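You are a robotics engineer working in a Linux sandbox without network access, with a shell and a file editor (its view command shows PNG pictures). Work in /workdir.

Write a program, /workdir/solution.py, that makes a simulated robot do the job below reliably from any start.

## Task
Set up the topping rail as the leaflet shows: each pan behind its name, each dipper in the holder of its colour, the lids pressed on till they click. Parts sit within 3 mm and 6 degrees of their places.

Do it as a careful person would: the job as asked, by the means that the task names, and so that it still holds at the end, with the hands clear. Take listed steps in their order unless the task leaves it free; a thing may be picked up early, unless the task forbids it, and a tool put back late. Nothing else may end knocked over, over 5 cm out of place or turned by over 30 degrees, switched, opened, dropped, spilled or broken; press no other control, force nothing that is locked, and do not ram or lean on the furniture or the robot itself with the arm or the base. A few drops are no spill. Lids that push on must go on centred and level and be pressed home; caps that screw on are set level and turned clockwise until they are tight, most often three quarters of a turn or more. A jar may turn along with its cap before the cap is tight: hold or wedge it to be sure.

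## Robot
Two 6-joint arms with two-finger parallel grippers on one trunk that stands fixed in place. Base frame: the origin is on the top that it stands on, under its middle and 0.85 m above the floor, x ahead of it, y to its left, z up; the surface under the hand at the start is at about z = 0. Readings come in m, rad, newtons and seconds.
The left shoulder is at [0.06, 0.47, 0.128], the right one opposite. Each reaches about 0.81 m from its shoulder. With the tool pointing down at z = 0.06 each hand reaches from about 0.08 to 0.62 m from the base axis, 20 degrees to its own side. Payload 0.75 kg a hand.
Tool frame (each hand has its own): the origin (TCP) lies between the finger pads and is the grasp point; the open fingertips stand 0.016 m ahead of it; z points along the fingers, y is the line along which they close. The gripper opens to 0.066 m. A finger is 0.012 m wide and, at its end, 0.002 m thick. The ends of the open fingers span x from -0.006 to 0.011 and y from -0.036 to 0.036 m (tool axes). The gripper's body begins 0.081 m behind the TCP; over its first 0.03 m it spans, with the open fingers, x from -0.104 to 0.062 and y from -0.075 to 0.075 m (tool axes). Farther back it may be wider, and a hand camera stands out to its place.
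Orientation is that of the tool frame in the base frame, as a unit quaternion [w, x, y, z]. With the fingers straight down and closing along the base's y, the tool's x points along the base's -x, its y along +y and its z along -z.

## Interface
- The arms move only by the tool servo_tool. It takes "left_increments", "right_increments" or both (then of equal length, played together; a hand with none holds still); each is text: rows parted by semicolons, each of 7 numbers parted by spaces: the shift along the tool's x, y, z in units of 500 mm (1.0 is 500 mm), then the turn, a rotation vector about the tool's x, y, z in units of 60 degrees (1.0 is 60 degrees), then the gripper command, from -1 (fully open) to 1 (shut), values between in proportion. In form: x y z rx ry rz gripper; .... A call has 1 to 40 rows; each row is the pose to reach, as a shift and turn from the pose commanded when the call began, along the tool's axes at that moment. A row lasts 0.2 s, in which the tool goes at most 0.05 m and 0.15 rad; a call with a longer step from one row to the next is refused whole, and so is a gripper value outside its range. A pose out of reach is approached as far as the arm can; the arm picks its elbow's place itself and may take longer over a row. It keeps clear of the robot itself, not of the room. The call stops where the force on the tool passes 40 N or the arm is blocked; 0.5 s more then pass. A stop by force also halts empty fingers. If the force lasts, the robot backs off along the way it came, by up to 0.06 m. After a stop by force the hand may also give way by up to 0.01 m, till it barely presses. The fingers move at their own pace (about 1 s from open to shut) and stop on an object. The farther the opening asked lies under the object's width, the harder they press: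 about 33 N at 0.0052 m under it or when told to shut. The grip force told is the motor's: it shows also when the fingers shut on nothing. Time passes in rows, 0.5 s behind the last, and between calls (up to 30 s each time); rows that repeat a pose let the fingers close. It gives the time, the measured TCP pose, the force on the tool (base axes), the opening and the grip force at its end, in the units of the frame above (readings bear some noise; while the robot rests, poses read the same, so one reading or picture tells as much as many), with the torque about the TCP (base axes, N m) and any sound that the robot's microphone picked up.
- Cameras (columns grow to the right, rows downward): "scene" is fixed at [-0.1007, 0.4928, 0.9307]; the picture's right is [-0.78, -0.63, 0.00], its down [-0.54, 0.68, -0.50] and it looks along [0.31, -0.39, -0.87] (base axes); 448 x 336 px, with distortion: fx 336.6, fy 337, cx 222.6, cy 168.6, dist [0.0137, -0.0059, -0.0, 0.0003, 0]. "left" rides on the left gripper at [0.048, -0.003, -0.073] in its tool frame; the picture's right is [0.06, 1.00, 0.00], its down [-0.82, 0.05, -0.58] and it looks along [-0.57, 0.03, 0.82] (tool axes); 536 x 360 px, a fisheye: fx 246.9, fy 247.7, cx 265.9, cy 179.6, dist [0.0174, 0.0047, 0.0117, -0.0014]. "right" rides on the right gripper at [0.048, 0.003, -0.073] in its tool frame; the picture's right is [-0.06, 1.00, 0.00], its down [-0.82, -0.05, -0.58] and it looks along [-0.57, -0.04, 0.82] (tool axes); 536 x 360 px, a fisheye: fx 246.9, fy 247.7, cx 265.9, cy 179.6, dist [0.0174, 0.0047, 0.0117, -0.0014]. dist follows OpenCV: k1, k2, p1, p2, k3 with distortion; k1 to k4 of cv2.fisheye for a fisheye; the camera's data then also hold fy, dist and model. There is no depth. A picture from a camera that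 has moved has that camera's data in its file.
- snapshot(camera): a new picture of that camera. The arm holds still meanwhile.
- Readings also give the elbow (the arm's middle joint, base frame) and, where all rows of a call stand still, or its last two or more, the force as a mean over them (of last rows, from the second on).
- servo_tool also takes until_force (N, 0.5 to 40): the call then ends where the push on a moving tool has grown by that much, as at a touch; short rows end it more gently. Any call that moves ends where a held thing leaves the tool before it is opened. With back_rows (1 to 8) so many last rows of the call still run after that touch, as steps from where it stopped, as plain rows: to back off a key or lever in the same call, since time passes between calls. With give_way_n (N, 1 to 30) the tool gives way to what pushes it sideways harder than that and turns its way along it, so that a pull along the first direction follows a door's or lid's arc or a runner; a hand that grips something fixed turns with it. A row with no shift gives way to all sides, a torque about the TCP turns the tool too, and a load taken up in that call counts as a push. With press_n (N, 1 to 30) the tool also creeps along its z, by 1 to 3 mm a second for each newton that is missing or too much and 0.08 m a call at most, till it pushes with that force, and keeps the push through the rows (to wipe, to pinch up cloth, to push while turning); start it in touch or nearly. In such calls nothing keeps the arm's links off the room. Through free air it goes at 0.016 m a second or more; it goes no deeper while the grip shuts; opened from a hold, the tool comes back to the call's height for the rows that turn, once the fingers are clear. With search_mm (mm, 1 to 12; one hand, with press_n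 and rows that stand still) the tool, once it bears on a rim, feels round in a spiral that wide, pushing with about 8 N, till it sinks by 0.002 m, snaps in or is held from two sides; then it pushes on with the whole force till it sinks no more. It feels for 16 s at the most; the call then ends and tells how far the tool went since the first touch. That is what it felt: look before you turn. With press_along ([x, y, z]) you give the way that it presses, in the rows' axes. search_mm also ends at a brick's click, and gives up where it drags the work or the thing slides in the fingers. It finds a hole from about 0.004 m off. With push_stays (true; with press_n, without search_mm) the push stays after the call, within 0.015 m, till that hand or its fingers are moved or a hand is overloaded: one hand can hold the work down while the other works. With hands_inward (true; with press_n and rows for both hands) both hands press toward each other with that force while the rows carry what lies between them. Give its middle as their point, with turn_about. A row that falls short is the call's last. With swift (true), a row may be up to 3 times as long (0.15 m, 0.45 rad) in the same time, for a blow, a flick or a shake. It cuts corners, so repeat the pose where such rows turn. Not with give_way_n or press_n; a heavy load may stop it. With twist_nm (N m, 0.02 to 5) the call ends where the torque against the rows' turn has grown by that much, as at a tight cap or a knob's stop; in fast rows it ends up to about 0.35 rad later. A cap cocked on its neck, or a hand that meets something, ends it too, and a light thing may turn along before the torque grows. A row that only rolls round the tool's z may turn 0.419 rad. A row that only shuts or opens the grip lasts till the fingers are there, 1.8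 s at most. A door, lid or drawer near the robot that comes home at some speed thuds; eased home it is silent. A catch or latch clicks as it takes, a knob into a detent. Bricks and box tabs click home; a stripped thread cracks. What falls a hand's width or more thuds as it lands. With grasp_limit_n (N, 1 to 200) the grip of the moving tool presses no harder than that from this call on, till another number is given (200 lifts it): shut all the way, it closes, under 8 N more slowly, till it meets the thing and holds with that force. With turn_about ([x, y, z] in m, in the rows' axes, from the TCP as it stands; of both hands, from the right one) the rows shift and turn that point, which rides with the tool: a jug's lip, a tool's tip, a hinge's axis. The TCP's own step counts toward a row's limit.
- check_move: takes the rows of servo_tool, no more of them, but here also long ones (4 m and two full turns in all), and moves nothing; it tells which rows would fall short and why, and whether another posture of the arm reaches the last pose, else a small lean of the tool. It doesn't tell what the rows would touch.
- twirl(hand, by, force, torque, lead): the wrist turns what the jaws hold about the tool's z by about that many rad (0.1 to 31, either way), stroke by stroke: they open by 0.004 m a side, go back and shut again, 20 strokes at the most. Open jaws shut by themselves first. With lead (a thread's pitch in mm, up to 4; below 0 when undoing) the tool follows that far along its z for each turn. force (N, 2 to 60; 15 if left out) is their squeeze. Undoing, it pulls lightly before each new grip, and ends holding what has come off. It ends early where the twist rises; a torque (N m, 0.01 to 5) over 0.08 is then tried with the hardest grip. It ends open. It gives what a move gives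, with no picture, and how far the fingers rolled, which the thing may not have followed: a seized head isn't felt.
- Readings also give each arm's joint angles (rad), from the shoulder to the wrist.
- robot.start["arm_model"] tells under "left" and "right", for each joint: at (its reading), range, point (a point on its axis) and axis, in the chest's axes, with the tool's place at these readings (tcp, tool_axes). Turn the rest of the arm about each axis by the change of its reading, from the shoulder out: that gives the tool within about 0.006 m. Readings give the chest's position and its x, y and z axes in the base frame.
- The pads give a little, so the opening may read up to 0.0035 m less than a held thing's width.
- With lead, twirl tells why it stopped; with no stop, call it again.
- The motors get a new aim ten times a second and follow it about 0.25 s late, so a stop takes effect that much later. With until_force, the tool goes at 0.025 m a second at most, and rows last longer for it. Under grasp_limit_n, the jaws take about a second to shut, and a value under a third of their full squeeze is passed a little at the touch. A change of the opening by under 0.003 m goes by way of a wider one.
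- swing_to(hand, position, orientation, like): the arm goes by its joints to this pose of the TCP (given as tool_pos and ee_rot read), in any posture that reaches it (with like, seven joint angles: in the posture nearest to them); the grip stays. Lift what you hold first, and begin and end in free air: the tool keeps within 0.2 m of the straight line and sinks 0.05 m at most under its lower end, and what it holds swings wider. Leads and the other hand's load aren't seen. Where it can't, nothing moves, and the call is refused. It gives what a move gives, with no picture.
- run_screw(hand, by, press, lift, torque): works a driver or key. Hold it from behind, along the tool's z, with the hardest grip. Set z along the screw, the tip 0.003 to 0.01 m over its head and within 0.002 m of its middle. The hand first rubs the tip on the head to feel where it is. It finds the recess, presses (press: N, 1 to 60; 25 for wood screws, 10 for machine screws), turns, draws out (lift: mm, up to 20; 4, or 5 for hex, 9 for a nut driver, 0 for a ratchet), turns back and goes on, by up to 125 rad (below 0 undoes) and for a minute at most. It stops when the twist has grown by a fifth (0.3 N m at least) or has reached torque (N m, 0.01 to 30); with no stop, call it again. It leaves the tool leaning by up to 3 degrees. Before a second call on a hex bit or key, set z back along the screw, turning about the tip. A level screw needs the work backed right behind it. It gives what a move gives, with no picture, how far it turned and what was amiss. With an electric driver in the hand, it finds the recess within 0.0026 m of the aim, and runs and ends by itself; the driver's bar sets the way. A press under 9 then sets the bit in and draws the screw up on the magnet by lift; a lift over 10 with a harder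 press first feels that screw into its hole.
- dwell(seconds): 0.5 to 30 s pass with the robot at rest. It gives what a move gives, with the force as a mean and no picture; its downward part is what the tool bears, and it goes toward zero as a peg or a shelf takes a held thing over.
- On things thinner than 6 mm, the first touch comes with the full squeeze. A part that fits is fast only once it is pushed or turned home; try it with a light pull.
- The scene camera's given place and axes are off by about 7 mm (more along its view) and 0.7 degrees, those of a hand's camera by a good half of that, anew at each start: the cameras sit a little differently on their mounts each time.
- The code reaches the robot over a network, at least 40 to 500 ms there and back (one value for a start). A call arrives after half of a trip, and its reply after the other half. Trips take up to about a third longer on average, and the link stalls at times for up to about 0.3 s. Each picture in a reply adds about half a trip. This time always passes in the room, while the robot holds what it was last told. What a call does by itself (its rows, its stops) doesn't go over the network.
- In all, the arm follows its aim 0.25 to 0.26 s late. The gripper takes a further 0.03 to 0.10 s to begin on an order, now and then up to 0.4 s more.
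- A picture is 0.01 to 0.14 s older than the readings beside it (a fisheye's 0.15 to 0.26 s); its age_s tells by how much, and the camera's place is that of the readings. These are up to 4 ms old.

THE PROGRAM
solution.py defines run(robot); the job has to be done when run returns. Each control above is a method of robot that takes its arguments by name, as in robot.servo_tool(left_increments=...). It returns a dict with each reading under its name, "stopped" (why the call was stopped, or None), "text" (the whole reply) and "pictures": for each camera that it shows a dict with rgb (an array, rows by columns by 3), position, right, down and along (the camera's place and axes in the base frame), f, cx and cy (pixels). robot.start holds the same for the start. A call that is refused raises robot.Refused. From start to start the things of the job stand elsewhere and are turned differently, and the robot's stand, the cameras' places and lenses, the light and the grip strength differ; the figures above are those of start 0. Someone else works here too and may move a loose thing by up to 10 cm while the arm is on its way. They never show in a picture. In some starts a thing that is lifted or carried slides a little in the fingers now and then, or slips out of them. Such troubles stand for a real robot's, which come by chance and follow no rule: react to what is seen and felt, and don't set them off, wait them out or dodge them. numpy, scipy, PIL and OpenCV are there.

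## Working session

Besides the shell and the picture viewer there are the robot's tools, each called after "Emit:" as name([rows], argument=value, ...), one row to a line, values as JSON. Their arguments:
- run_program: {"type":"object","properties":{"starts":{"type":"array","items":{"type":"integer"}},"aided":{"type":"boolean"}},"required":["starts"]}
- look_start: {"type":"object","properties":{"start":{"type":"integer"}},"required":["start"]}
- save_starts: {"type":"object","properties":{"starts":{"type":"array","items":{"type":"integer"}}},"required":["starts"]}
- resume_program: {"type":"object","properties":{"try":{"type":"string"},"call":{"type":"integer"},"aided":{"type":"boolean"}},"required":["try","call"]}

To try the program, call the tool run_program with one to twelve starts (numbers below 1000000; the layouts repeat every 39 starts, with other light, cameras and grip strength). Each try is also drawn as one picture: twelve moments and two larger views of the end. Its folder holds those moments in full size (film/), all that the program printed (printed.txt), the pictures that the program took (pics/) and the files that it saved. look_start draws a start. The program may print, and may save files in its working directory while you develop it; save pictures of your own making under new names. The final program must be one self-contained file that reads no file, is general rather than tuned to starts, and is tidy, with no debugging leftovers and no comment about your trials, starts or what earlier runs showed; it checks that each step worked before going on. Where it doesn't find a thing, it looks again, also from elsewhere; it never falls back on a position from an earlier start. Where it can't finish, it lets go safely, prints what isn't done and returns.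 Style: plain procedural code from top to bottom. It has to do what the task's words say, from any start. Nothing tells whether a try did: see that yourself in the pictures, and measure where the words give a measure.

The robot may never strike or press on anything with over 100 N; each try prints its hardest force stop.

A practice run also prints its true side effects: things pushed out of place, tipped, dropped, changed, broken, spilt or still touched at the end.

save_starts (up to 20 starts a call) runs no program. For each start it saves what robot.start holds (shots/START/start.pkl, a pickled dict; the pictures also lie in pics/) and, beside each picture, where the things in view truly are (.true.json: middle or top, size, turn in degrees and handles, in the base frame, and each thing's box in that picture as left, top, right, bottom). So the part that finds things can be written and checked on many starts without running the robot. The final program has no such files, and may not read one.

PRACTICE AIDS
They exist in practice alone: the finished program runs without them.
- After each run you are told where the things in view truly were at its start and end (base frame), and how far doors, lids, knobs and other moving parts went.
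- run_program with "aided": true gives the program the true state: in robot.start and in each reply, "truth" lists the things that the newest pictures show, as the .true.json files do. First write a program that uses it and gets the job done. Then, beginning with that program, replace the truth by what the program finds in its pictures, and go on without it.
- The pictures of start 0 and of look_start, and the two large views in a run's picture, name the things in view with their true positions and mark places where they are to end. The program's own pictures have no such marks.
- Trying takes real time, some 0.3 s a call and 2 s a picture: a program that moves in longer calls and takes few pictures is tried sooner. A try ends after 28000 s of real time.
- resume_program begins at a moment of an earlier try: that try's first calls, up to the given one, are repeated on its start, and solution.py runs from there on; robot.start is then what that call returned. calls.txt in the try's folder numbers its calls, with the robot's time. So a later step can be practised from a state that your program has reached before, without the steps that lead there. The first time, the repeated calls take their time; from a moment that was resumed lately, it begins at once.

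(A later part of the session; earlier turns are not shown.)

```bash
cd /workdir && cat src/g_survey.py
```

```text
# ---------------------------------------------------------------- calibration on the rail

RAIL = SHAPES["rail", None]
SIGHTING_NOISE = np.diag([0.0003 ** 2] * 3 + [0.0012 ** 2] * 3)


def rail_by_rings(view):
    """The rail's pose in one view of an uncalibrated camera, found from its red and yellow holders."""
    ring, hole = circle(0, 0, 0.027, 0.0225), np.vstack([circle(0, 0, 0.027, r, n=8) for r in (0.008, 0.036)])
    red, yellow = (candidates([view], [(colour, ring, 1), (colour, hole, -1)], [], {}, 4, yaws=[0])
                   for colour in ("red", "yellow"))
    fits = []
    for red_merit, at_red in red:
        for yellow_merit, at_yellow in yellow:
            x, y = (at_red - at_yellow)[:2, 3]
            if min(red_merit, yellow_merit) > 0.25 and abs(np.hypot(x, y) - 0.09) < 0.014:
                guess = flat(*at_yellow[:2, 3], 0, np.arctan2(y, x)) @ pose((0, -HOLDER_Y, 0))
                fits.append(fit([view], RAIL, guess, spread_of(0.004, 0.01, 3, 2.5)))
    return max(fits, key=lambda found: found[2], default=(None, None, 0.0))


def rail_slopes(hand, joints, errors, seen):
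    """How the rail's pose as a camera sees it changes with all that is calibrated."""
    base, J = true_camera(hand, joints, errors) @ seen, np.zeros((6, 37))
    for k, step in enumerate(1e-5 * np.eye(17)):
        J[:, 17 * HANDS.index(hand) + k] = gap(true_camera(hand, joints, errors + step) @ seen, base) / 1e-5
    J[[0, 1, 5], [34, 35, 36]] = -1
    return base, J


def calibrate(job, rail, sightings):
    """Fits both arms' errors and the rail's pose to the sightings. Gives their covariance and each misfit."""
    stiffness = np.r_[ERROR_SIZES, ERROR_SIZES, 1, 1, 1] ** -2.0
    for _ in range(5):
        H, misfits = np.diag(stiffness), []
        pull = -stiffness * np.r_[job["errors"]["left"], job["errors"]["right"], 0, 0, 0]
        for hand, joints, seen, information in sightings:
            there, J = rail_slopes(hand, joints, job["errors"][hand], seen)
            miss, W = gap(there, rail["pose"]), np.linalg.solve(np.eye(6) + information @ SIGHTING_NOISE, information)
            misfits.append(miss @ W @ miss)
            W = W / (1 + misfits[-1] / 20)
            H, pull = H + J.T @ W @ J, pull - J.T @ W @ miss
        step = np.linalg.solve(H, pull)
        job["errors"] = {hand: job["errors"][hand] + step[17 * k:17 * k + 17] for k, hand in enumerate(HANDS)}
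        rail["pose"] = nudged(rail["pose"], np.r_[step[34:36], 0, 0, 0, step[36]])
    return np.linalg.inv(H), np.array(misfits)


def camera_at(place, axes):
    """The tool pose that has the camera at this place."""
    return pose(np.array(place) - axes @ [0.048, 0, -0.073], axes)


def viewpoints(job, hand, target, count, distances_away):
    """Safe poses of varied roll and lean from which the hand's camera sees a point."""
    random, boxes, found = job["random"], obstacles(job, hand), []
    for k in range(count):
        for attempt in range(200):
            roll = 2 * np.pi * (k + random.uniform(-0.02, 0.02) * attempt + 0.5) / count - np.pi
            bearing = np.arctan2(*(target - SHOULDER[hand])[1::-1])
            axes = pointing(bearing + roll, random.uniform(-0.5, 0.3), random.uniform(-0.35, 0.35))
            sight = axes @ spin(1, -random.uniform(0.2, 0.4)) @ UP
            T = camera_at(target - random.uniform(*distances_away) * sight, axes)
            if (T[2, 3] > 0.165 and strain(job, hand, T, 0.1) < 0.4 and arm_room(job, hand, T, boxes) > 0.03
                    and overreach(job, T) < max(0.0, target[0] - back_line(job)) + 0.001):
                found.append(T)
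                break
    return found


def back_line(job):
    """Whatever isn't part of the job stands at the back of the counter, in line with the leaflet."""
    return min((thing["pose"][0, 3] - 0.03 for thing in job["things"] if thing["kind"] == "leaflet"), default=0.47)


def overreach(job, T):
    points = carry(T, HAND_BODY)
    return max(0.0, points[points[:, 2] < 0.36, 0].max(initial=0.0) - back_line(job))


def tour(job, hand, poses):
    """Views from as many of the poses as the hand can get to."""
    for T in poses:
        if strain(job, hand, T, 0.07) < np.inf:
            try:
                go(job, hand, T)
            except Trouble as trouble:
                note("tour", trouble) #dbg
                continue
            yield look(job, hand)


def new_thing(kind, colour, T):
    return {"kind": kind, "colour": colour, "shape": SHAPES[kind, colour], "pose": T, "place": None}


def learn_arms(job):
    """Finds the rail and calibrates each arm on pictures of it. Gives the pictures."""
    views, sightings, rail, covariance = [], [], None, None
    for hand in HANDS:
        good = 0
        for attempt in range(5):
            middle = carry(rail["pose"], [0, 0, 0.04]) if rail else np.array([0.32, -0.04 + 0.04 * attempt, 0.04])
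            for view in tour(job, hand, viewpoints(job, hand, middle, 5, (0.22, 0.33))):
                views.append(view)
                share = 0.0
                if any(sighting[0] == hand for sighting in sightings):
                    J = rail_slopes(hand, view["joints"], job["errors"][hand], inverse(view["camera"]) @ rail["pose"])[1]
                    T, information, share = fit([view], RAIL, rail["pose"], 2 * J @ covariance @ J.T + 9 * SIGHTING_NOISE)
                if share < 0.6:
                    T, information, share = rail_by_rings(view)
                note("cal", hand, view["call"], share) #dbg
                if share >= 0.6:
                    if rail is None:
                        rail = new_thing("rail", None, flat(*T[:2, 3], 0, yaw_of(T)))
                        job["things"].append(rail)
                    sightings.append((hand, view["joints"], inverse(view["camera"]) @ T, information))
                    covariance, misfits = calibrate(job, rail, sightings)
                    good = sum(sighting[0] == hand and misfit < 25 for sighting, misfit in zip(sightings, misfits))
            if good >= 9:
                break
        if good < 5:
            raise Trouble(f"the {hand} camera didn't find the rail")
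    note("misfits", misfits, "rail", rail["pose"][:2, 3], np.degrees(yaw_of(rail["pose"])), job["errors"]["left"] * 1e3, job["errors"]["right"] * 1e3) #dbg
    job["rail"] = rail
    return [dict(view, camera=true_camera(view["hand"], view["joints"], job["errors"][view["hand"]])) for view in views]


# ---------------------------------------------------------------- the survey

# Where the camera goes (x, y, z) and the hand's yaw and lean in degrees.
SURVEY = {"left": [(0.27, 0.10, 0.35, 0, -15), (0.37, 0.12, 0.30, 20, 0), (0.36, 0.30, 0.34, 0, -15),
                   (0.25, 0.40, 0.34, 0, -15), (0.17, 0.25, 0.33, -60, -25), (0.10, 0.24, 0.33, -130, -20),
                   (0.17, 0.06, 0.33, -160, -20), (0.33, 0.09, 0.30, -110, -15)],
          "right": [(0.27, -0.11, 0.35, 0, -15), (0.38, -0.13, 0.30, -20, 0), (0.47, -0.32, 0.33, 0, -10),
                    (0.40, -0.56, 0.33, 0, -15), (0.28, -0.52, 0.33, -20, -20), (0.28, -0.32, 0.33, 30, -20),
                    (0.12, -0.28, 0.33, 130, -20), (0.14, -0.10, 0.33, 160, -20), (0.33, -0.13, 0.30, 110, -15)]}
WANTED = {("leaflet", None): 1, **{("pan", colour): 1 for colour in SLOT_X}, ("pack", None): 2, ("lid", None): 3,
          **{("dipper", colour): 1 for colour in SLOT_X}, ("bar", None): 2}


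def survey_poses(hand, shift=0.0):
    return [camera_at((x - shift, y, z), pointing(np.radians(yaw) + 10 * shift, np.radians(lean)))
            for x, y, z, yaw, lean in SURVEY[hand]]


def screens(job, but=None):
    """The opaque boxes of all things but one."""
    return [solid for thing in job["things"] if thing is not but for solid in solids_of(thing["shape"], thing["pose"])]


def best_views(views, shape, T, others, count=5):
    def worth(view):
        away = np.linalg.norm(view["camera"][:3, 3] - T[:3, 3])
        return len(visible_edges(view, shape, T, others)[0]) / away ** 2 if away < 0.6 else 0

    return sorted(views, key=worth)[-count:]


def cap_sign(views, T, others):
    """How plainly the views show a cap at the end of an ice pack to which T's x points; below zero for none."""
    x, y = np.meshgrid(np.arange(0.055, 0.0615, 0.001), np.linspace(-0.018, 0.018, 37))
    points, flanks, signs = carry(T, np.stack([x, y, np.full_like(x, 0.012)], -1)), np.abs(y[:, 0]) > 0.0095, []
    for view in views:
        eye, pixels = view["camera"][:3, 3], to_pixels(view, view["camera"], points)
        sight = carry(inverse(T), eye) - [0.055, 0, 0.012]
        if (np.linalg.norm(sight) < 0.42 and unit(sight)[0] > -0.15 and abs(unit(sight)[1]) < 0.6
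                and look_up(view["clear"], pixels).min() > 0.99 and not shadowed(eye, points[::6, 3], others).any()):
            tone = look_up(softened(view["rgb"]), pixels).reshape(len(y), -1)
            slope, mean = np.polyfit(y[flanks, 0], tone[flanks], 1)
            rest = (tone - y[:, :1] * slope - mean) ** 2
            signs.append(np.sqrt(rest[np.abs(y[:, 0]) < 0.0075].mean()) / (np.sqrt(rest[flanks].mean()) + 0.5))
    return np.log(np.median(signs or [3.0]) / 3 + 0.01)


def search(job, views, least, level=0.003):
    """Adds the missing things that the views show at this level with at least this score. Gives doubtful places."""
    maps, doubtful = {}, []
    for kind, colour in dict.fromkeys(missing(job)):
        shape, others, found = SHAPES[kind, colour], screens(job), []
        taken = [(thing["pose"], *part) for thing in job["things"] for part in thing["shape"]["opaque"]]
        if level < 0.01:
            taken += [(thing["pose"], low - 0.02 * UP, high + 0.02 * UP) for thing in job["things"]
                      for low, high in thing["shape"]["solid"] if not (job["lost"] and thing is job["rail"])]
        taken = stacked([MAST] + FEET + taken)
        for merit, T in candidates(views, shape["marks"], solids_of(RAIL, job["rail"]["pose"]), maps, 25, level=level):
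            if (merit < 0.5 or len(found) > 5 or distances(carry(T, shape["core"]), taken).min() < -0.004
                    or level > 0.01 and not is_on_rail(job, {"pose": T})):
                continue
            tilt = 3 if kind == "pack" or job["lost"] else 0.5
            spread = spread_of(0.003, 0.003, tilt, 6 if kind in ("dipper", "leaflet") else 3)
            T, _, share = fit(best_views(views, shape, T, others), shape, T, spread, others)
            note("  cand", kind, colour, T[:3, 3] * 1e3, round(np.degrees(yaw_of(T))), "%.2f %.2f" % (merit, share)) #dbg
            found.append((merit + share + 0.35 * (kind == "leaflet"), T))
        for score, T in sorted(found, key=lambda entry: -entry[0]):
            twin = any(np.linalg.norm(thing["pose"][:3, 3] - T[:3, 3]) < 0.02 for thing in job["things"])
            if twin or (kind, colour) not in missing(job):
                continue
            if score > least:
                note("found", kind, colour, T[:3, 3] * 1e3, round(np.degrees(yaw_of(T))), "tilt %.1f" % np.degrees(tilt_of(T)), "%.2f" % score) #dbg
                job["things"].append(new_thing(kind, colour, T))
            elif score > 1.2:
                doubtful.append((score, T[:3, 3]))
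    return [point for _, point in sorted(doubtful, key=lambda entry: -entry[0])]


def search_closely(job, views, level=0.003):
    """Takes what the views show plainly, and looks closer at the doubtful places before it takes any more."""
    for point in search(job, views, 1.65, level)[:2 + len(missing(job))]:
        views += look_at(job, hands_for(point)[0], point, 3, (0.2, 0.25))
    search(job, views, 1.45, level)


def missing(job):
    known = [(thing["kind"], thing["colour"]) for thing in job["things"]]
    return [name for name, count in WANTED.items() for _ in range(count - known.count(name))]


def hands_for(point):
    return sorted(HANDS, key=lambda hand: np.linalg.norm(point - SHOULDER[hand]))


def look_at(job, hand, point, count, distances_away):
    return list(tour(job, hand, viewpoints(job, hand, point, count, distances_away)))


def find_caps(job, views):
    """Turns each loose ice pack's frame so that its x points to the cap; looks closer where that isn't plain."""
    for pack in (thing for thing in job["things"] if thing["kind"] == "pack" and not thing["place"]):
        for attempt in range(3):
            ends, point = (pack["pose"], pack["pose"] @ flat(0, 0, 0, np.pi)), pack["pose"][:3, 3]
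            signs = [cap_sign(views, T, screens(job, pack)) for T in ends]
            note("cap", np.array(signs)) #dbg
            pack["pose"] = ends[np.argmax(signs)]
            if max(signs) > 0.3 and np.ptp(signs) > 0.8:
                break
            views = views + look_at(job, hands_for(point)[attempt == 1], point, 3, (0.22, 0.27))


def search_rail(job, views):
    """Finds the rail anew after it was shifted. Tells whether the views show it."""
    rail, fits = job["rail"], []
    yaws = np.degrees(yaw_of(rail["pose"])) + np.arange(-30, 31, 1.5)
    others = [solid for thing in job["things"] if thing is not rail and not is_on_rail(job, thing)
              for solid in solids_of(thing["shape"], thing["pose"])]
    for _, T in candidates(views, RAIL["marks"], [], {}, 3, yaws, 0.0):
        fits.append(fit(best_views(views, RAIL, T, others), RAIL, T, spread_of(0.004, 0.0007, 0.15, 1.5), others))
    T, _, share = max(fits, key=lambda found: found[2])
    note("search rail", [round(f[2], 2) for f in fits], gap(T, rail["pose"]) * 1e3) #dbg
    if share > 0.56:
        move_rail(job, T)
    return share > 0.56


def on_rail(job, T):
    return inverse(job["rail"]["pose"]) @ T


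def is_on_rail(job, thing):
    x, y = on_rail(job, thing["pose"])[:2, 3]
    return abs(x) < 0.14 and abs(y) < 0.088 and not any(thing is held for held in job["held"].values())


def move_rail(job, T):
    change = T @ inverse(job["rail"]["pose"])
    for thing in [thing for thing in job["things"] if is_on_rail(job, thing)]:
        thing["pose"] = change @ thing["pose"]
```

```bash
cd /workdir && cat src/h_plan.py
```

```text
# ---------------------------------------------------------------- planning
# For each kind: where it may be gripped (point, yaw, width) and how far past that point the fingertips go, the fingers'
# leans (degrees), how much wider they are before and after (a pan is held from inside, so narrower), the turns that
# leave it the same, where it waits over its place (in the rail's axes), how high over it it is lined up, and how closely.

ACROSS_X, ACROSS_Y = (np.pi / 2, -np.pi / 2), (0.0, np.pi)
HANDLING = {
    "pack": {"grips": [((x, 0, 0.01), yaw, 0.0536) for x in (-0.035, 0.035) for yaw in ACROSS_Y], "depth": 0.0,
             "leans": (0, 8, 16, 24, 32), "open": 0.012, "loose": 0.005, "turns": (0.0,),
             "wait": (0, 0, 0.098), "near": 0.02, "within": 0.0009},
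    "bar": {"grips": [((0, y, 0.004), yaw, 0.014) for y in (-0.024, -0.012, 0, 0.012, 0.024) for yaw in ACROSS_X],
            "depth": 0.0, "leans": (0, 12, 24, 36), "open": 0.016, "loose": 0.01, "turns": ACROSS_Y,
            "wait": (0, 0, 0.036), "near": 0.019, "within": 0.0005},
    "pan": {"grips": [((0, 0, FLANGE), yaw, 0.051) for yaw in ACROSS_X], "depth": 0.0135,
            "leans": (0, 10, 20, 30), "open": -0.013, "loose": -0.013, "turns": ACROSS_Y,
            "wait": (0, 0, 0.072), "near": 0.012, "within": 0.0007},
    "lid": {"grips": [((0, 0, 0.012), yaw, 0.0128) for yaw in ACROSS_X] + [((0, 0, 0.012), yaw, 0.0386) for yaw in ACROSS_Y],
            "depth": 0.0, "leans": (0, 12, 24, 36), "open": 0.018, "loose": 0.012, "turns": ACROSS_Y,
            "wait": (0, 0, 0.05), "near": 0.013, "within": 0.0007},
    "dipper": {"grips": [((0, GRIP_Y, 0.104), yaw, 0.0152) for yaw in ACROSS_X]
               + [((0, GRIP_Y, 0.104), yaw, 0.01) for yaw in ACROSS_Y], "depth": 0.012,
               "leans": (0, 15, 30, 45, 60), "open": 0.018, "loose": 0.014, "turns": (0.0,),
               "wait": (0, -0.012, 0.032), "near": 0.016, "within": 0.0007}}
LOOK_HEIGHT, TRAY = 0.055, 0.006


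def grips_of(job, kind, banks=(0,)):
    """The ways to hold a thing: the hand, the tool's pose in the thing's frame, the width gripped and a cost."""
    rules = HANDLING[kind]
    leans = np.radians(sorted({s * lean for lean in rules["leans"] for s in (-1, 1)}))
    for (point, yaw, width), lean, bank, hand in product(rules["grips"], leans, np.radians(banks), HANDS):
        lift = 0.006 * abs(np.sin(lean)) + 0.2 * width * abs(np.sin(bank))
        tool = pose(point + lift * UP, pointing(yaw, lean, bank)) @ pose((-0.0025, 0, rules["depth"] - FINGERTIP))
        name = (kind, hand, point, yaw, lean, bank)
        cost = (3 if lean > 0 else 1.5) * lean ** 2 + (12 * abs(point[1] * np.sin(yaw) + 0.012) if kind == "bar" else 0)
        yield {"name": name, "hand": hand, "tool": tool, "width": width, "cost": cost + job["failures"].get(name, 0)}


def release_pose(kind, seat, tool, opening, boxes):
    """The tool's pose for letting a thing go. An ice pack is too deep for the fingers: its far end is set down first."""
    if kind != "pack":
        return seat @ tool
    away = np.array([-np.sign(carry(tool, [0, 0, FINGERTIP])[0]), 0, 0])
    edge = away * 0.0505 + 0.004 * UP
    for angle in np.radians(np.arange(0, 26, 0.5)):
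        turn = Rotation.from_rotvec(angle * np.cross(UP, away)).as_matrix()
        T = seat @ pose(edge + 0.0006 * away, turn) @ pose(-edge) @ tool
        if finger_room(T, opening, boxes) > 0.001:
            break
    return T


def waiting_pose(job, kind, T):
    return pose(T[:3, 3] + job["rail"]["pose"][:3, :3] @ HANDLING[kind]["wait"], T[:3, :3])


def awkwardness(job, hand, low, high, opening, boxes, least, spare=0.1):
    """The cost of working between two poses; infinite where the fingers have less room than least."""
    cost = max(strain(job, hand, T, spare) for T in (low, high))
    if cost == np.inf:
        return cost
    poses = [nudged(low, share * gap(high, low)) for share in (0, 0.3, 0.6, 1)]
    arm = min(arm_room(job, hand, T, boxes) for T in poses)
    fingers = min(finger_room(T, opening, boxes) for T in poses)
    if arm < 0.004 or fingers < least:
        return np.inf
    return cost + 60 * max(0.0, 0.02 - arm) + 100 * max(0.0, least + 0.003 - fingers) + 10 * overreach(job, low)


def open_for(kind, grip):
    return min(WIDEST, grip["width"] + HANDLING[kind]["open"])


def loose_for(kind, grip):
    return grip["width"] + HANDLING[kind]["loose"]


def costs_at(job, thing, T, grips):
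    """For each grip, the cost of taking the thing from the pose T or setting it down there."""
    boxes = {hand: obstacles(job, hand, thing) for hand in HANDS}
    return np.array([awkwardness(job, grip["hand"], T @ grip["tool"], raised(T @ grip["tool"], LOOK_HEIGHT),
                                 open_for(thing["kind"], grip), boxes[grip["hand"]], 0.0015) for grip in grips])


def costs_on_rail(job, kind, place, grips):
    """For each grip (rows) and each turn of the thing (columns), the cost of setting it into a place."""
    boxes, turns = {hand: obstacles(job, hand) for hand in HANDS}, HANDLING[kind]["turns"]
    costs = np.full((len(grips), len(turns)), np.inf)
    for (i, grip), (j, turn) in product(enumerate(grips), enumerate(turns)):
        hand, opening = grip["hand"], loose_for(kind, grip)
        seat = job["rail"]["pose"] @ place @ flat(0, 0, 0, turn)
        if kind == "pack" or strain(job, hand, seat @ grip["tool"]) < np.inf:
            T = release_pose(kind, seat, grip["tool"], opening, boxes[hand])
            costs[i, j] = (awkwardness(job, hand, T, waiting_pose(job, kind, T), opening, boxes[hand], 0.0009)
                           + 20 * (T - seat @ grip["tool"])[2, 3] + grip["cost"])
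    return costs


def free_spots(job, thing):
    """Level, free poses for a thing on the counter or on a tray, those nearest to both shoulders first."""
    hull = thing["shape"]["hull"]
    boxes = stacked([MAST] + FEET + [(other["pose"], *part) for other in job["things"] if other is not thing
                                     for part in other["shape"]["solid"]])
    foot = hull[hull[:, 2] == 0]
    foot = foot + 0.014 * unit(foot)
    spots = product(np.arange(0.11, back_line(job) - 0.04, 0.025), np.arange(-0.3, 0.31, 0.03))
    for x, y in sorted(spots, key=lambda spot: np.hypot(spot[0] - 0.06, 0.47 + abs(spot[1]))):
        for yaw in np.radians(np.arange(0, 360, 30)):
            cells = np.round((carry(flat(x, y, 0, yaw), foot)[:, :2] - [MAP_X[0], MAP_Y[0]]) / CELL).astype(int)
            green = job["trays"][tuple(cells.T + MARGIN)]
            T = flat(x, y, TRAY * green[0], yaw)
            if np.all(green == green[0]) and distances(carry(T, hull), boxes).min() > 0.022:
                yield T


def plan_relay(job, thing, last_grips, last_costs):
    """A grip and a spot to which a thing can be brought so that one of the last grips can take it on from there."""
    for banks in ((0,), (-8, 8), (-16, 16), (-24, 24)):
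        grips = list(grips_of(job, thing["kind"], banks))
        costs = costs_at(job, thing, thing["pose"], grips) + [grip["cost"] for grip in grips]
        if costs.min() < 3:
            break
    first, last = ([k for k in np.argsort(c)[:8] if c[k] < np.inf] for c in (costs, last_costs))
    found = []
    for spot in islice(free_spots(job, thing), 0, 1500 if first and last else 0, 5):
        bring = costs[first] + costs_at(job, thing, spot, [grips[k] for k in first])
        if bring.min() < np.inf:
            fetch = last_costs[last] + costs_at(job, thing, spot, [last_grips[k] for k in last])
            found.append((bring.min() + fetch.min(), grips[first[bring.argmin()]], spot))
    return min(found, key=lambda plan: plan[0], default=(np.inf, None, None))


def cheapest_move(job, things, places):
    """The next move for like things and their places: thing, grip, and a place on the rail or else a spot beside it."""
    kind = things[0]["kind"]
    grips = list(grips_of(job, kind))
    taking = np.array([costs_at(job, thing, thing["pose"], grips) for thing in things])
    setting = np.array([costs_on_rail(job, kind, place["pose"], grips) for place in places])
    direct = taking[:, None, :, None] + setting[None]
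    best = direct.min((2, 3))
    foreign = [[thing["colour"] != place["colour"] for place in places] for thing in things]
    pairs = zip(*linear_sum_assignment(np.minimum(best, 6) + 100 * np.array(foreign)))
    i, j = min(pairs, key=lambda pair: min(best[pair], 6 + taking[pair[0]].min(), 20))
    note("plan", kind, best.ravel()) #dbg
    if best[i, j] > 2.5:
        cost, grip, spot = plan_relay(job, things[i], grips, setting[j].min(1))
        note("relay", cost, None if spot is None else (spot[:3, 3] * 1e3, np.degrees(yaw_of(spot)))) #dbg
        if cost + 0.8 < best[i, j]:
            return things[i], grip, None, spot
    if best[i, j] == np.inf:
        raise Trouble(f"no hand can bring the {kind} to its place")
    g, turn = np.unravel_index(direct[i, j].argmin(), direct.shape[2:])
    return things[i], grips[g], places[j], places[j]["pose"] @ flat(0, 0, 0, HANDLING[kind]["turns"][turn])


def plan_move(job, things, places):
    """The cheapest move for which there are free ways, within the arm's reach, to the thing and on with it."""
    for _ in range(25):
        thing, grip, place, T = cheapest_move(job, things, places)
        kind, hand, tool = thing["kind"], grip["hand"], grip["tool"]
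        boxes, first, last = obstacles(job, hand, thing), thing["pose"] @ tool, T @ tool
        start, goal = raised(first, LOOK_HEIGHT), raised(last, LOOK_HEIGHT)
        if place:
            last = release_pose(kind, job["rail"]["pose"] @ T, tool, loose_for(kind, grip), boxes)
            goal = waiting_pose(job, kind, last)
        park(job, OTHER[hand])
        there = find_way(job, hand, job["goal"][hand], start, obstacles(job, hand), open_for(kind, grip))
        onward = find_way(job, hand, start, goal, boxes, grip["width"], carry(inverse(tool), thing["shape"]["hull"]))
        if there and onward and in_reach(job, hand, there[::1 + len(there) // 12] + [start, raised(first, -0.006), start]
                                         + onward[::1 + len(onward) // 12] + [goal, raised(last, -0.006)]):
            return thing, grip, place, T
        job["failures"][grip["name"]] = job["failures"].get(grip["name"], 0) + 4
    raise Trouble(f"no free way for the {things[0]['kind']}")
```

```bash
cd /workdir && cat src/i_work.py
```

```text
# ---------------------------------------------------------------- keeping track of things

SEEN = 0.52


def tool_in(job, view):
    return true_tool(view["hand"], view["joints"], job["errors"][view["hand"]])


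def unplace(thing):
    if thing["place"]:
        thing["place"]["done"], thing["place"] = False, None


def forget(job, thing):
    """Notes that a thing has to be looked for."""
    note("FORGET", thing["kind"], thing["colour"], thing["pose"][:3, 3] * 1e3) #dbg
    job["lost"].append(thing)
    unplace(thing)
    if thing is not job["rail"]:
        job["things"] = [other for other in job["things"] if other is not thing]


def check_surroundings(job, view, target):
    """Makes sure that the rail and the loose things near the target are still where they were."""
    for thing in job["things"]:
        shape, T, others = thing["shape"], thing["pose"], screens(job, thing)
        if (thing is not target and thing["kind"] != "leaflet" and (thing is job["rail"] or not is_on_rail(job, thing))
                and np.linalg.norm((view["camera"] - T)[:3, 3]) < 0.33 and len(visible_edges(view, shape, T, others)[0]) > 35
                and snap_to_edges([view], shape, T, T, spread_of(0.0015, 0.001, 0.5, 1), others, (2.0, 1.3, 1.0))[2] < 0.42):
            forget(job, thing)
    if job["lost"]:
        raise Trouble("something was moved")


def locate(job, thing, view, guess):
    """Measures where a thing stands, near a guess."""
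    spread = spread_of(0.003, 0.0006, 1 if thing["kind"] == "pack" else 0.4, 3)
    T, _, share = fit([view], thing["shape"], guess, spread, screens(job, thing))
    note("locate", thing["kind"], view["call"], "%.2f" % share, gap(T, guess) * 1e3, T[:3, 3] * 1e3) #dbg
    seen(view, thing, T) #dbg
    if share < SEEN:
        forget(job, thing)
        raise Trouble(f"the {thing['kind']} isn't where it was")
    thing["pose"] = T


def is_holding(job, hand):
    """Whether the fingers are kept from going where they were told to."""
    return job["held"][hand] is not None and abs(read_opening(job, hand) - job["opening"][hand]) > 0.004


def measure_hold(job, view, doubt):
    """Measures how the hand holds its thing; doubt scales how far it may have shifted. Tells whether it shows."""
    hand, tool = view["hand"], tool_in(job, view)
    thing = job["held"][hand]
    known, shape, others = tool @ thing["in_hand"], thing["shape"], screens(job, thing)
    arm = known[:3, 3] - carry(tool, [0, 0, FINGERTIP - 0.004])
    J = np.block([[tool[:3, :3], np.cross(tool[:3, :3].T, arm).T], [np.zeros((3, 3)), tool[:3, :3]]])
    sway = 0.08 if thing["grip"]["name"][-1] else 0.008
    usual, slid = [0.001, 0.0004, 0.0008, sway, 0.012, 0.008], [0.005, 0.0006, 0.005, sway + 0.02, 0.15, 0.03]
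    T, _, share = fit([view], shape, known, doubt ** 2 * J @ np.diag(usual) ** 2 @ J.T, others)
    note("hold", thing["kind"], view["call"], "%.2f" % share, gap(inverse(tool) @ T, thing["in_hand"]) * 1e3) #dbg
    other, _, other_share = fit([view], shape, known, J @ np.diag(slid) ** 2 @ J.T, others)
    if other_share > share + 0.08:
        T, share = other, other_share
        note("SLID", thing["kind"], view["call"], "%.2f" % share, gap(inverse(tool) @ T, thing["in_hand"]) * 1e3) #dbg
    seen(view, thing, T) #dbg
    thing["pose"] = T
    if share > SEEN:
        thing["in_hand"] = inverse(tool) @ T
    return share > SEEN and is_holding(job, hand)


def check_hold(job, view, doubt):
    if not measure_hold(job, view, doubt):
        raise Trouble(f"the {job['held'][view['hand']]['kind']} isn't in the hand as it should be")


def rail_in(job, view):
    """The rail's pose as this view shows it, so that the camera's own errors drop out; None if it isn't there."""
    known = job["rail"]["pose"]
    level = flat(*known[:2, 3], 0, yaw_of(known))
    T, _, share = fit([view], RAIL, level, spread_of(0.002, 0.0007, 0.15, 0.6), screens(job, job["rail"]))
    note("rail", view["call"], "%.2f" % share, gap(T, level) * 1e3) #dbg
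    seen(view, job["rail"], T) #dbg
    return T if share > 0.5 else None


def find_rail_while_holding(job, hand):
    """Looks for the rail from higher up, without tipping what the hand holds."""
    rise(job, hand, 0.08)
    top, views = job["goal"][hand], []
    for x, y in ((0, 0), (0, 0.07), (0, -0.07), (-0.07, 0), (0.04, 0)):
        T = nudged(top, np.array([x, y, 0, 0, 0, 0]))
        if strain(job, hand, T, 0.05) < np.inf and arm_room(job, hand, T, obstacles(job, hand)) > 0.02:
            slide(job, hand, T)
            views.append(look(job, hand))
            job["held"][hand]["pose"] = T @ job["held"][hand]["in_hand"]
            if search_rail(job, views):
                return
    forget(job, job["rail"])
    raise Trouble("the rail isn't where it was")


def views_of_rail(job, hand, seat):
    """Views of a seat on the rail from several sides, their cameras set right by the rail that they show."""
    views = [look(job, hand)] + look_at(job, hand, carry(job["rail"]["pose"] @ seat, [0, 0, 0.02]), 3, (0.17, 0.23))
    rails = [(view, T) for view in views if (T := rail_in(job, view)) is not None]
    if len(rails) < min(2, len(views)):
        forget(job, job["rail"])
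        raise Trouble("the rail isn't where it was")
    move_rail(job, rails[-1][1])
    return [dict(view, camera=job["rail"]["pose"] @ inverse(T) @ view["camera"]) for view, T in rails]


def inspect(job, thing, views, seat):
    """Measures how a thing lies near its seat (given in the rail's frame). Tells whether it shows there."""
    shape, others = thing["shape"], screens(job, thing)
    seated, _, share = fit(views, shape, job["rail"]["pose"] @ seat, spread_of(0.003, 0.0003, 0.15, 2.5), others)
    free, _, free_share = fit(views, shape, raised(seated, 0.004), spread_of(0.003, 0.004, 4, 3), others)
    thing["pose"] = free if free_share > share + 0.05 and free[2, 3] > seated[2, 3] + 0.0015 else seated
    note("RESULT", thing["kind"], views[-1]["call"], len(views), "%.2f" % share, gap(on_rail(job, seated), seat) * 1e3, "%.2f" % free_share, gap(on_rail(job, free), seat) * 1e3) #dbg
    for view in views: seen(view, thing, true_camera(view["hand"], view["joints"], job["errors"][view["hand"]]) @ inverse(view["camera"]) @ thing["pose"]) #dbg
    return max(share, free_share) > SEEN


# ---------------------------------------------------------------- taking and setting down

OVER = 0.028


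def take(job, thing, grip):
    hand, tool, known, kind = grip["hand"], grip["tool"], thing["pose"], thing["kind"]
    checkpoint(job, "take") #dbg
    go(job, hand, raised(known @ tool, LOOK_HEIGHT))
    set_opening(job, hand, open_for(kind, grip))
    for _ in range(4):
        view = look(job, hand)
        locate(job, thing, view, known)
        check_surroundings(job, view, thing)
        if miss_of(tool_in(job, view), raised(thing["pose"] @ tool, OVER)) < 0.0015:
            break
        settle(job, hand, raised(thing["pose"] @ tool, OVER), 0.001)
    slide(job, hand, thing["pose"] @ tool)
    note("  down", gap(job["goal"][hand], tool_now(job, hand)) * 1e3) #dbg
    view = look(job, hand)
    locate(job, thing, view, thing["pose"])
    if np.linalg.norm(gap(tool_in(job, view), thing["pose"] @ tool)[:3]) > 0.005:
        raise Trouble(f"the fingers didn't get to the {kind}")
    set_opening(job, hand, WIDEST if kind == "pan" else 0.0)
    note("shut", read_opening(job, hand), job["reading"][hand + "_finger_force"]) #dbg
    if abs(read_opening(job, hand) - grip["width"] + 0.001) > (0.008 if kind == "pan" else 0.004):
        set_opening(job, hand, open_for(kind, grip))
        raise Trouble(f"the fingers missed the {kind}")
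    off_centre = gap(inverse(tool_in(job, view)) @ thing["pose"], inverse(tool))
    thing.update(grip=grip, home=thing["pose"], in_hand=nudged(inverse(tool), off_centre * [1, 0, 1, 0, 1, 0]))
    job["held"][hand] = thing
    slide(job, hand, raised(job["goal"][hand], max(LOOK_HEIGHT, is_on_rail(job, {"pose": known}) * (RIM + 0.015 - known[2, 3]))))
    check_hold(job, look(job, hand), 1.0)


def let_go(job, hand):
    thing = job["held"][hand]
    thing["pose"], job["held"][hand] = tool_now(job, hand) @ thing["in_hand"], None
    set_opening(job, hand, loose_for(thing["kind"], thing["grip"]))
    slide(job, hand, raised(job["goal"][hand], max(LOOK_HEIGHT, HANDLING[thing["kind"]]["wait"][2] - 0.02)))


def set_down(job, hand, spot):
    """Sets the held thing on the counter."""
    thing = job["held"][hand]
    go(job, hand, raised(spot @ inverse(thing["in_hand"]), LOOK_HEIGHT))
    known = measure_hold(job, look(job, hand), 1.0)
    settle(job, hand, raised(spot @ inverse(thing["in_hand"]), 0.012 if known else 0.03), 0.0015)
    slide(job, hand, raised(spot @ inverse(thing["in_hand"]), -0.0005))
    let_go(job, hand)
    thing["pose"] = spot


# ---------------------------------------------------------------- setting into the rail

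# Where a thing is aimed (in the rail's axes) on its first try and on the ones after it.
SHIFTS = np.array([(0, 0), (0, 0), (0.6, 0), (-0.6, 0), (0, 0.6), (0, -0.6)]) * 1e-3


def tool_for(job, hand, seat):
    """The tool's pose for letting the held thing go at a seat (given in the rail's frame)."""
    thing = job["held"][hand]
    kind, opening = thing["kind"], loose_for(thing["kind"], thing["grip"])
    T = release_pose(kind, job["rail"]["pose"] @ seat, inverse(thing["in_hand"]), opening,
                     obstacles(dict(job, things=[job["rail"]]), hand))
    if awkwardness(job, hand, T, waiting_pose(job, kind, T), opening, obstacles(job, hand, thing), -0.001, 0.0) == np.inf:
        raise Trouble(f"the {kind} can't be set in with this grip")
    return T


def line_up(job, hand, seat):
    """Brings the held thing just over its seat. Tells whether the rail was still there."""
    kind = job["held"][hand]["kind"]
    near, within = HANDLING[kind]["near"], HANDLING[kind]["within"]
    go(job, hand, waiting_pose(job, kind, tool_for(job, hand, seat)))
    for attempt in range(5):
        view = look(job, hand)
        check_hold(job, view, 0.35 if attempt else 0.7)
        rail = rail_in(job, view)
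        if rail is None:
            if attempt:
                slide(job, hand, waiting_pose(job, kind, job["goal"][hand]))
            find_rail_while_holding(job, hand)
            return False
        move_rail(job, rail)
        T = tool_for(job, hand, seat)
        note("line up", attempt, gap(raised(T, near), tool_in(job, view)) * 1e3) #dbg
        if miss_of(tool_in(job, view), raised(T, near)) < within * (0.9 + 0.35 * attempt):
            break
        if attempt == 0:
            settle(job, hand, waiting_pose(job, kind, T), 0.002, 2)
        settle(job, hand, raised(T, near), within)
    return True


def press_lid(job, hand, T):
    """Pushes the held lid down until it clicks. Tells whether it did."""
    job["heard"] = ""
    slide(job, hand, T)
    for _ in range(6):
        note("press", gap(T, tool_now(job, hand)) * 1e3, job["reading"][hand + "_force"], job["heard"]) #dbg
        if "snap" in job["heard"] or job["reading"][hand + "_force"][2] > 28:
            break
        slide(job, hand, raised(job["goal"][hand], -0.004))
    slide(job, hand, T)
    return "snap" in job["heard"]


def lower(job, hand, T):
    """Lowers the held thing into its seat. Tells whether it got there."""
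    slide(job, hand, T)
    note("  down", gap(T, tool_now(job, hand)) * 1e3, job["reading"][hand + "_force"]) #dbg
    return gap(tool_now(job, hand), T)[2] < 0.0037


def set_in(job, hand, seat):
    """Sets the held thing into a seat on the rail and lets go of it."""
    kind = job["held"][hand]["kind"]
    checkpoint(job, "set_in", seat) #dbg
    for x, y in SHIFTS:
        aim = pose((x, y, 0)) @ seat
        if line_up(job, hand, aim):
            T = tool_for(job, hand, aim)
            checkpoint(job, "lined", seat) #dbg
            if (press_lid if kind == "lid" else lower)(job, hand, T):
                look(job, hand) #dbg
                return let_go(job, hand)
            look(job, hand) #dbg
            note("RETRY", kind, job["robot"].count) #dbg
            slide(job, hand, waiting_pose(job, kind, T))
    raise Trouble(f"the {kind} doesn't go into its place")


def drag(job, pack, seat):
    """Slides an ice pack over the well's floor toward its seat, with the fingertips pressed on the end farthest off."""
    goal = job["rail"]["pose"] @ seat
    points = np.array([[x, 0, 0.022] for x in (0, -0.03, 0.03)])
    point = points[np.argmax(np.linalg.norm(carry(goal, points) - carry(pack["pose"], points), axis=1) + [0.001, 0, 0])]
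    options = []
    for hand, yaw, lean in product(HANDS, ACROSS_X + ACROSS_Y, np.radians([0, -10, -20, -30])):
        T = pose(carry(pack["pose"], point), pointing(yaw_of(goal) + yaw, lean)) @ pose((-0.0025, 0, -FINGERTIP))
        cost = awkwardness(job, hand, T, raised(T, 0.085), 0.01, obstacles(job, hand, pack), 0.003)
        options.append((cost - lean + 0.3 * (yaw in ACROSS_X), hand, T))
    cost, hand, T = min(options, key=lambda option: option[0])
    if cost == np.inf:
        raise Trouble("no hand gets at the pack")
    go(job, hand, raised(T, 0.085))
    set_opening(job, hand, 0.01)
    settle(job, hand, raised(T, 0.015), 0.0015)
    slide(job, hand, raised(T, -0.005))
    for _ in range(12):
        view = look(job, hand)
        rail = rail_in(job, view)
        if rail is None or np.linalg.norm(gap(job["goal"][hand], tool_now(job, hand))[:2]) > 0.012:
            break
        move_rail(job, rail)
        locate(job, pack, view, pack["pose"])
        miss = (carry(rail @ seat, point) - carry(pack["pose"], point)) * [1, 1, 0]
        note("drag", miss * 1e3, gap(job["goal"][hand], tool_now(job, hand)) * 1e3, job["reading"][hand + "_force"]) #dbg
        if np.linalg.norm(miss) < 0.001:
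            break
        slide(job, hand, nudged(job["goal"][hand], np.r_[unit(miss) * min(np.linalg.norm(miss), 0.006), 0, 0, 0]))
    slide(job, hand, tool_now(job, hand))
    slide(job, hand, raised(job["goal"][hand], 0.085))
    return hand
```

```bash
cd /workdir && cat src/j_run.py; cat harness.py build.py summ.py show.py ed.py
```

```text
# ---------------------------------------------------------------- the job

PLACES = {"pack": [(None, flat(s * PACK_X, WELL_Y, FLOOR)) for s in (-1, 1)],
          "bar": [(None, flat(s * POCKET_X, WELL_Y, POCKET_FLOOR)) for s in (-1, 1)],
          "pan": [(colour, flat(x, WELL_Y, PAN_SEAT)) for colour, x in SLOT_X.items()],
          "lid": [(None, flat(x, WELL_Y, PAN_SEAT + LID_SEAT)) for x in SLOT_X.values()],
          "dipper": [(colour, flat(x, HOLDER_Y, LEDGE)) for colour, x in SLOT_X.items()]}


def new_job(robot):
    job = {"robot": robot, "reading": dict(robot.start), "heard": "", "random": np.random.default_rng(0),
           "things": [], "lost": [], "rail": None, "failures": {},
           "held": dict.fromkeys(HANDS), "opening": dict.fromkeys(HANDS, WIDEST),
           "errors": dict.fromkeys(HANDS, np.zeros(17)),
           "places": [{"kind": kind, "colour": colour, "pose": T, "done": False, "tries": 0}
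                      for kind in PLACES for colour, T in PLACES[kind]]}
    for name in ("offset", "trim", "side", "heading", "joints", "aim", "goal"):
        job[name] = dict.fromkeys(HANDS, np.zeros(6))
    for hand in HANDS:
        start_afresh(job, hand)
    return job


def search_everywhere(job, views):
    """Searches the counter; for a thing that was lost, the rail too."""
    for level in (0.003, 0.022, 0.035, 0.071, 0.085) if job["lost"] else (0.003,):
        if missing(job):
            search_closely(job, views, level)


def take_stock(job, views):
    """Looks over the whole counter, from other places again while something is missing."""
    for shift in (0.0, 0.04, -0.03):
        for hand in HANDS[::-1]:
            views += tour(job, hand, survey_poses(hand, shift))
        search_rail(job, views[-8:])
        search_everywhere(job, views)
        if not missing(job):
            break
    job["trays"] = map_of(views, "green", TRAY, screens(job))[0] > 75
    find_caps(job, views)


def find_again(job):
    """Looks round the places where things were lost; if that fails, over the whole counter."""
    views, lost = [], job["lost"]
    for turn, thing in product((0, 1), lost):
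        point = np.r_[thing["pose"][:2, 3], 0.03]
        views += look_at(job, hands_for(point)[turn], point, 4, (0.25, 0.35))
        if views and (all(other is not job["rail"] for other in lost) or search_rail(job, views)):
            search_everywhere(job, views)
            if not missing(job):
                find_caps(job, views)
                break
    else:
        job["things"] = [thing for thing in job["things"] if is_on_rail(job, thing) or thing["kind"] == "leaflet"]
        take_stock(job, views)
    job["lost"] = []


def seat_for(job, kind, T):
    """Where a part is aimed at: packs and pans a little apart from each other, a lid where its pan is."""
    if kind in ("pack", "pan"):
        return pose((0.009 * T[0, 3], 0, 0)) @ T
    if kind == "lid":
        pans = [on_rail(job, thing["pose"]) for thing in job["things"] if thing["kind"] == "pan"]
        pan = min(pans, key=lambda other: np.linalg.norm((other - T)[:3, 3]))
        return flat(*pan[:2, 3], T[2, 3], yaw_of(T) + (yaw_of(pan) - yaw_of(T) + np.pi / 2) % np.pi - np.pi / 2)
    return T


def sits_right(job, thing):
    """Whether a thing is well within the tolerance of its seat; after some tries, the tolerance itself will do."""
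    step, margin = gap(on_rail(job, thing["pose"]), thing["seat"]), 0.75 if thing["place"]["tries"] < 3 else 1.0
    return np.linalg.norm(step[:3]) < 0.003 * margin and np.linalg.norm(step[3:]) < np.radians(6) * margin


def check_places(job, hand, newest):
    """Inspects the part just set in and the others of its kind. What doesn't sit right has to be set in again."""
    kind = newest["kind"]
    views = views_of_rail(job, hand, newest["seat"])
    for thing in [thing for thing in job["things"] if thing["kind"] == kind and thing["place"]]:
        if not inspect(job, thing, views, thing["seat"]) and kind != "lid":
            forget(job, thing)
        elif not sits_right(job, thing) and kind != "lid":
            note("MISPLACED", kind) #dbg
            unplace(thing)


def occupy(place, thing, seat):
    thing.update(place=place, seat=seat)
    place.update(done=True, tries=place["tries"] + 1)


def move_one(job, things, places):
    """Brings one of the things to its place, or nearer to it."""
    for thing, place in product(things, places):
        step = gap(on_rail(job, thing["pose"]), place["pose"])
        if thing["kind"] == "pack" and np.linalg.norm(step[:2]) < 0.06 and step[2] < 0.005:
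            seat = place["pose"] @ flat(0, 0, 0, np.pi * (abs(step[5]) > np.pi / 2))
            hand = drag(job, thing, seat)
            occupy(place, thing, seat)
            return check_places(job, hand, thing)
    thing, grip, place, T = plan_move(job, things, places)
    hand = grip["hand"]
    note("MOVE", thing["kind"], hand, "call", job["robot"].count, thing["pose"][:3, 3] * 1e3, "to", T[:3, 3] * 1e3, "tool", grip["tool"][:3, 3] * 1e3, grip["tool"][:3, 2]) #dbg
    job["failures"][grip["name"]] = job["failures"].get(grip["name"], 0) + 0.3
    take(job, thing, grip)
    if place is None:
        set_down(job, hand, T)
    else:
        set_in(job, hand, seat_for(job, thing["kind"], T))
        occupy(place, thing, T)
        check_places(job, hand, thing)
    job["failures"][grip["name"]] -= 0.3


def free_hands(job):
    """After a step that failed: puts back what a hand still holds, and gets the hands clear."""
    for hand in HANDS:
        thing = job["held"][hand]
        if is_holding(job, hand):
            rise(job, hand, np.clip(RIM + 0.03 - (job["goal"][hand] @ thing["in_hand"])[2, 3], 0.0, 0.1))
            spots = [spot for spot in islice(free_spots(job, thing), 0, 1500, 5)
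                     if costs_at(job, thing, spot, [thing["grip"]])[0] < 1]
            if not is_on_rail(job, {"pose": thing["home"]}) and tilt_of(thing["home"]) < 0.1:
                spots.insert(0, flat(*thing["home"][:3, 3], yaw_of(thing["home"])))
            thing["home"] = job["rail"]["pose"]
            if not spots:
                raise Trouble(f"no room to set the {thing['kind']} down")
            set_down(job, hand, spots[0])
        elif thing:
            thing["pose"], job["held"][hand] = tool_now(job, hand) @ thing["in_hand"], None
            forget(job, thing)
        if job["goal"][hand][2, 3] < 0.16:
            rise(job, hand, 0.17 - job["goal"][hand][2, 3])


def do_step(job, kind):
    """Sets in all parts of one kind. Tells whether that worked."""
    failed = False
    for _ in range(16):
        try:
            if failed:
                free_hands(job)
            if job["lost"]:
                find_again(job)
            places = [place for place in job["places"] if place["kind"] == kind and not place["done"]]
            things = [thing for thing in job["things"] if thing["kind"] == kind and not thing["place"]]
            if not places or len(things) < len(places):
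                return not places
            move_one(job, things, places)
            failed = False
        except Trouble as trouble:
            note("TROUBLE", job["robot"].count, trouble) #dbg
            checkpoint(job, "trouble") #dbg
            [look(job, hand) for hand in HANDS if job["goal"][hand] is not PARKED[hand]] #dbg
            print(f"Trying again, as {trouble}.")
            failed = True
    return False


def run(robot):
    job = new_job(robot)
    try:
        take_stock(job, learn_arms(job))
        for kind in PLACES:
            if not do_step(job, kind):
                break
    except Trouble as trouble:
        print(f"Giving up, as {trouble}.")
    for hand in HANDS:
        try:
            if job["held"][hand]:
                free_hands(job)
            park(job, hand)
        except Trouble as trouble:
            print(f"The {hand} hand isn't parked, as {trouble}.")
    undone = [" ".join(filter(None, (place["colour"], place["kind"]))) for place in job["places"] if not place["done"]]
    print("Not in place: " + ", ".join(undone) + "." if undone else "The rail is set up.")


# ================= development harness
import pickle, time, traceback, os
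np.set_printoptions(precision=1, suppress=True, linewidth=220)
NOTES, SEENLOG = [], []
def note(*a):
    NOTES.append(" ".join(str(x) for x in a))
def seen(view, thing, T):
    SEENLOG.append((view["call"], view["camera"], (thing["kind"], thing["colour"]), T))
def checkpoint(job, tag, extra=None):
    STATES[job["robot"].count] = (tag, pickle.dumps(({k: (v if k != "reading" else {a: b for a, b in v.items() if a != "pictures"}) for k, v in job.items() if k not in ("robot", "trays")}, extra)))
    if "trays" in job: STATES["trays"] = np.packbits(job["trays"]), job["trays"].shape
STATES = {}
class Tap:
    def __init__(s, robot, count=0):
        s.r, s.start, s.Refused, s.count, s.log = robot, robot.start, robot.Refused, count, []
        s.keep("start", {}, robot.start)
    def keep(s, name, k, r):
        r = dict(r); r["pictures"] = {c: {a: b for a, b in p.items() if a != "rgb"} for c, p in r.get("pictures", {}).items()}
        s.log.append((s.count, name, k, r))
    def __getattr__(s, name):
        def f(**k):
            r = getattr(s.r, name)(**k); s.count += 1; s.keep(name, k, r)
            return {a: b for a, b in r.items() if a != "truth"}
        return f
real_run = run
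def run(robot):
    tap = Tap(robot, RESUME[1] if RESUME else 0); t0 = time.process_time()
    try:
        if RESUME:
            S = pickle.load(open("/workdir/runs/%s/states.pkl" % RESUME[0], "rb"))
            job, extra = pickle.loads(S[RESUME[1]][1]); job["robot"] = tap
            job["trays"] = np.unpackbits(S["trays"][0])[:np.prod(S["trays"][1])].reshape(S["trays"][1]) > 0
            for h in HANDS:
                if np.allclose(job["goal"][h], PARKED[h]): job["goal"][h] = PARKED[h]
            for t in job["things"]: t["shape"] = SHAPES[t["kind"], t["colour"]]
            resumed(job, extra)
        else:
            real_run(tap)
    except Exception:
        note(traceback.format_exc()); print(traceback.format_exc()[-300:])
    finally:
        note("calls", tap.count, "cpu", time.process_time() - t0)
        open("notes.txt", "w").write("\n".join(NOTES) + "\n")
        pickle.dump(tap.log, open("log.pkl", "wb")); pickle.dump(SEENLOG, open("seen.pkl", "wb")); pickle.dump(STATES, open("states.pkl", "wb"))
RESUME = None
import sys,glob
s=''.join(open(f).read() for f in sorted(glob.glob('/workdir/src/*.py')))
if sys.argv[1]=='final': s=''.join(l for l in s.splitlines(True) if not l.rstrip().endswith('#dbg'))
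else:
    s+=open('/workdir/harness.py').read()
    for f in sys.argv[2:]: s+=open(f).read()
open('/workdir/solution.py','w').write(s);compile(s,'solution.py','exec');print(len(s.splitlines()),'lines')
import sys,glob,pickle,re
from lib import *
def final_errors(L):
    """last true pose of each part in the rail frame"""
    return
for f in sorted(glob.glob('runs/%s_*/notes.txt'%sys.argv[1])):
    T=open(f).read().splitlines();out=[]
    for l in T:
        w=l.split()
        if not w: continue
        if w[0]=='MOVE': out.append('|%s%s@%s'%(w[1][:3],w[2][0].upper(),w[4]))
        elif w[0] in('RETRY','MISPLACED','SLID','REACH','FORGET','STOP'): out.append(w[0][:5]+(':'+w[1][:3] if w[0]=='FORGET' else ''))
        elif w[0]=='TROUBLE': out.append('[%s]'%' '.join(w[1:])[:60].replace('the ',''))
        elif w[0]=='drag' and out[-1]!='drag': out.append('drag')
        elif w[0]=='Traceback': out.append('CRASH')
    print(f[9:-10],' '.join(out)[:int(sys.argv[2]) if len(sys.argv)>2 else 900],T[-1][:22])
from lib import *
def load(run):
    L={n:(name,k,r) for n,name,k,r in pickle.load(open(f'runs/{run}/log.pkl','rb'))};S=pickle.load(open(f'runs/{run}/seen.pkl','rb'));ST=pickle.load(open(f'runs/{run}/states.pkl','rb'))
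    return L,S,ST
def state(ST,n=None):
    ks=[k for k in ST if k!='trays'];k=max([k for k in ks if n is None or k<=n] or [min(ks)]);job,extra=pickle.loads(ST[k][1])
    for t in job['things']: t['shape']=SHAPES[t['kind'],t['colour']]
    return job
def view_of(run,L,n,errors):
    h=L[n][1]['camera'];p=dict(L[n][2]['pictures'][h]);F=sorted([f for f in glob.glob(f'runs/{run}/pics/*.png') if '/000_' not in f],key=lambda f:int(f.split('/')[-1].split('_')[0]));N=[m for m in L if L[m][0]=='snapshot'];p['rgb']=cv2.imread(F[N.index(n)-len(N)])[...,::-1].copy()
    w=[L[m][2][h+'_grip_width'] for m in L if m<n and h+'_grip_width' in L[m][2]][-1]
    return dict(make_view(p,h,w,errors[h]),call=n)
def crop(im,v,items,scale,size):
    c=to_pixels(v,v['camera'],carry(items[-1][1],items[-1][0]['hull']).mean(0))*scale
    x=int(np.clip(c[0]-size[0]/2,0,im.shape[1]-size[0]));y=int(np.clip(c[1]-size[1]/2,0,im.shape[0]-size[1]));return im[y:y+size[1],x:x+size[0]]
if __name__=='__main__':
    run=sys.argv[1];L,S,ST=load(run);job=state(ST);ims=[];sc=float(sys.argv[2])
    for n in map(int,sys.argv[3:]):
        v=view_of(run,L,abs(n),job['errors']);items=sorted([(SHAPES[k],T) for c,_,k,T in S if c==n],key=lambda i:i[0] is not RAIL)
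        im=draw(v,items,sc)
        if sc>1.6: im=crop(im,v,items,sc,(600,450)) if items else im[:450,int(268*sc)-300:int(268*sc)+300]
        im=im.copy();cv2.putText(im,str(n),(3,14),0,.5,(0,255,255),1);ims.append(im)
    cv2.imwrite('v/a.png',mont(ims,min(len(ims),3 if sc>1.6 or sc<=1.1 else 2)))
def sub(f,a,b):
    s=open('/workdir/src/'+f).read();assert s.count(a)==1,(f,s.count(a),a);open('/workdir/src/'+f,'w').write(s.replace(a,b))
def fn(f,name,new):
    """replace a top-level function (new may be '' or hold several)"""
    import re
    s=open('/workdir/src/'+f).read();m=re.search(r'^def %s\(.*?(?=^\S|\Z)'%name,s,re.S|re.M);assert m,(f,name)
    tail='\n\n\n' if m.end()<len(s) or s.endswith('\n\n') else '\n'
    open('/workdir/src/'+f,'w').write(s[:m.start()]+(new.strip('\n')+tail if new.strip() else '')+s[m.end():])
```

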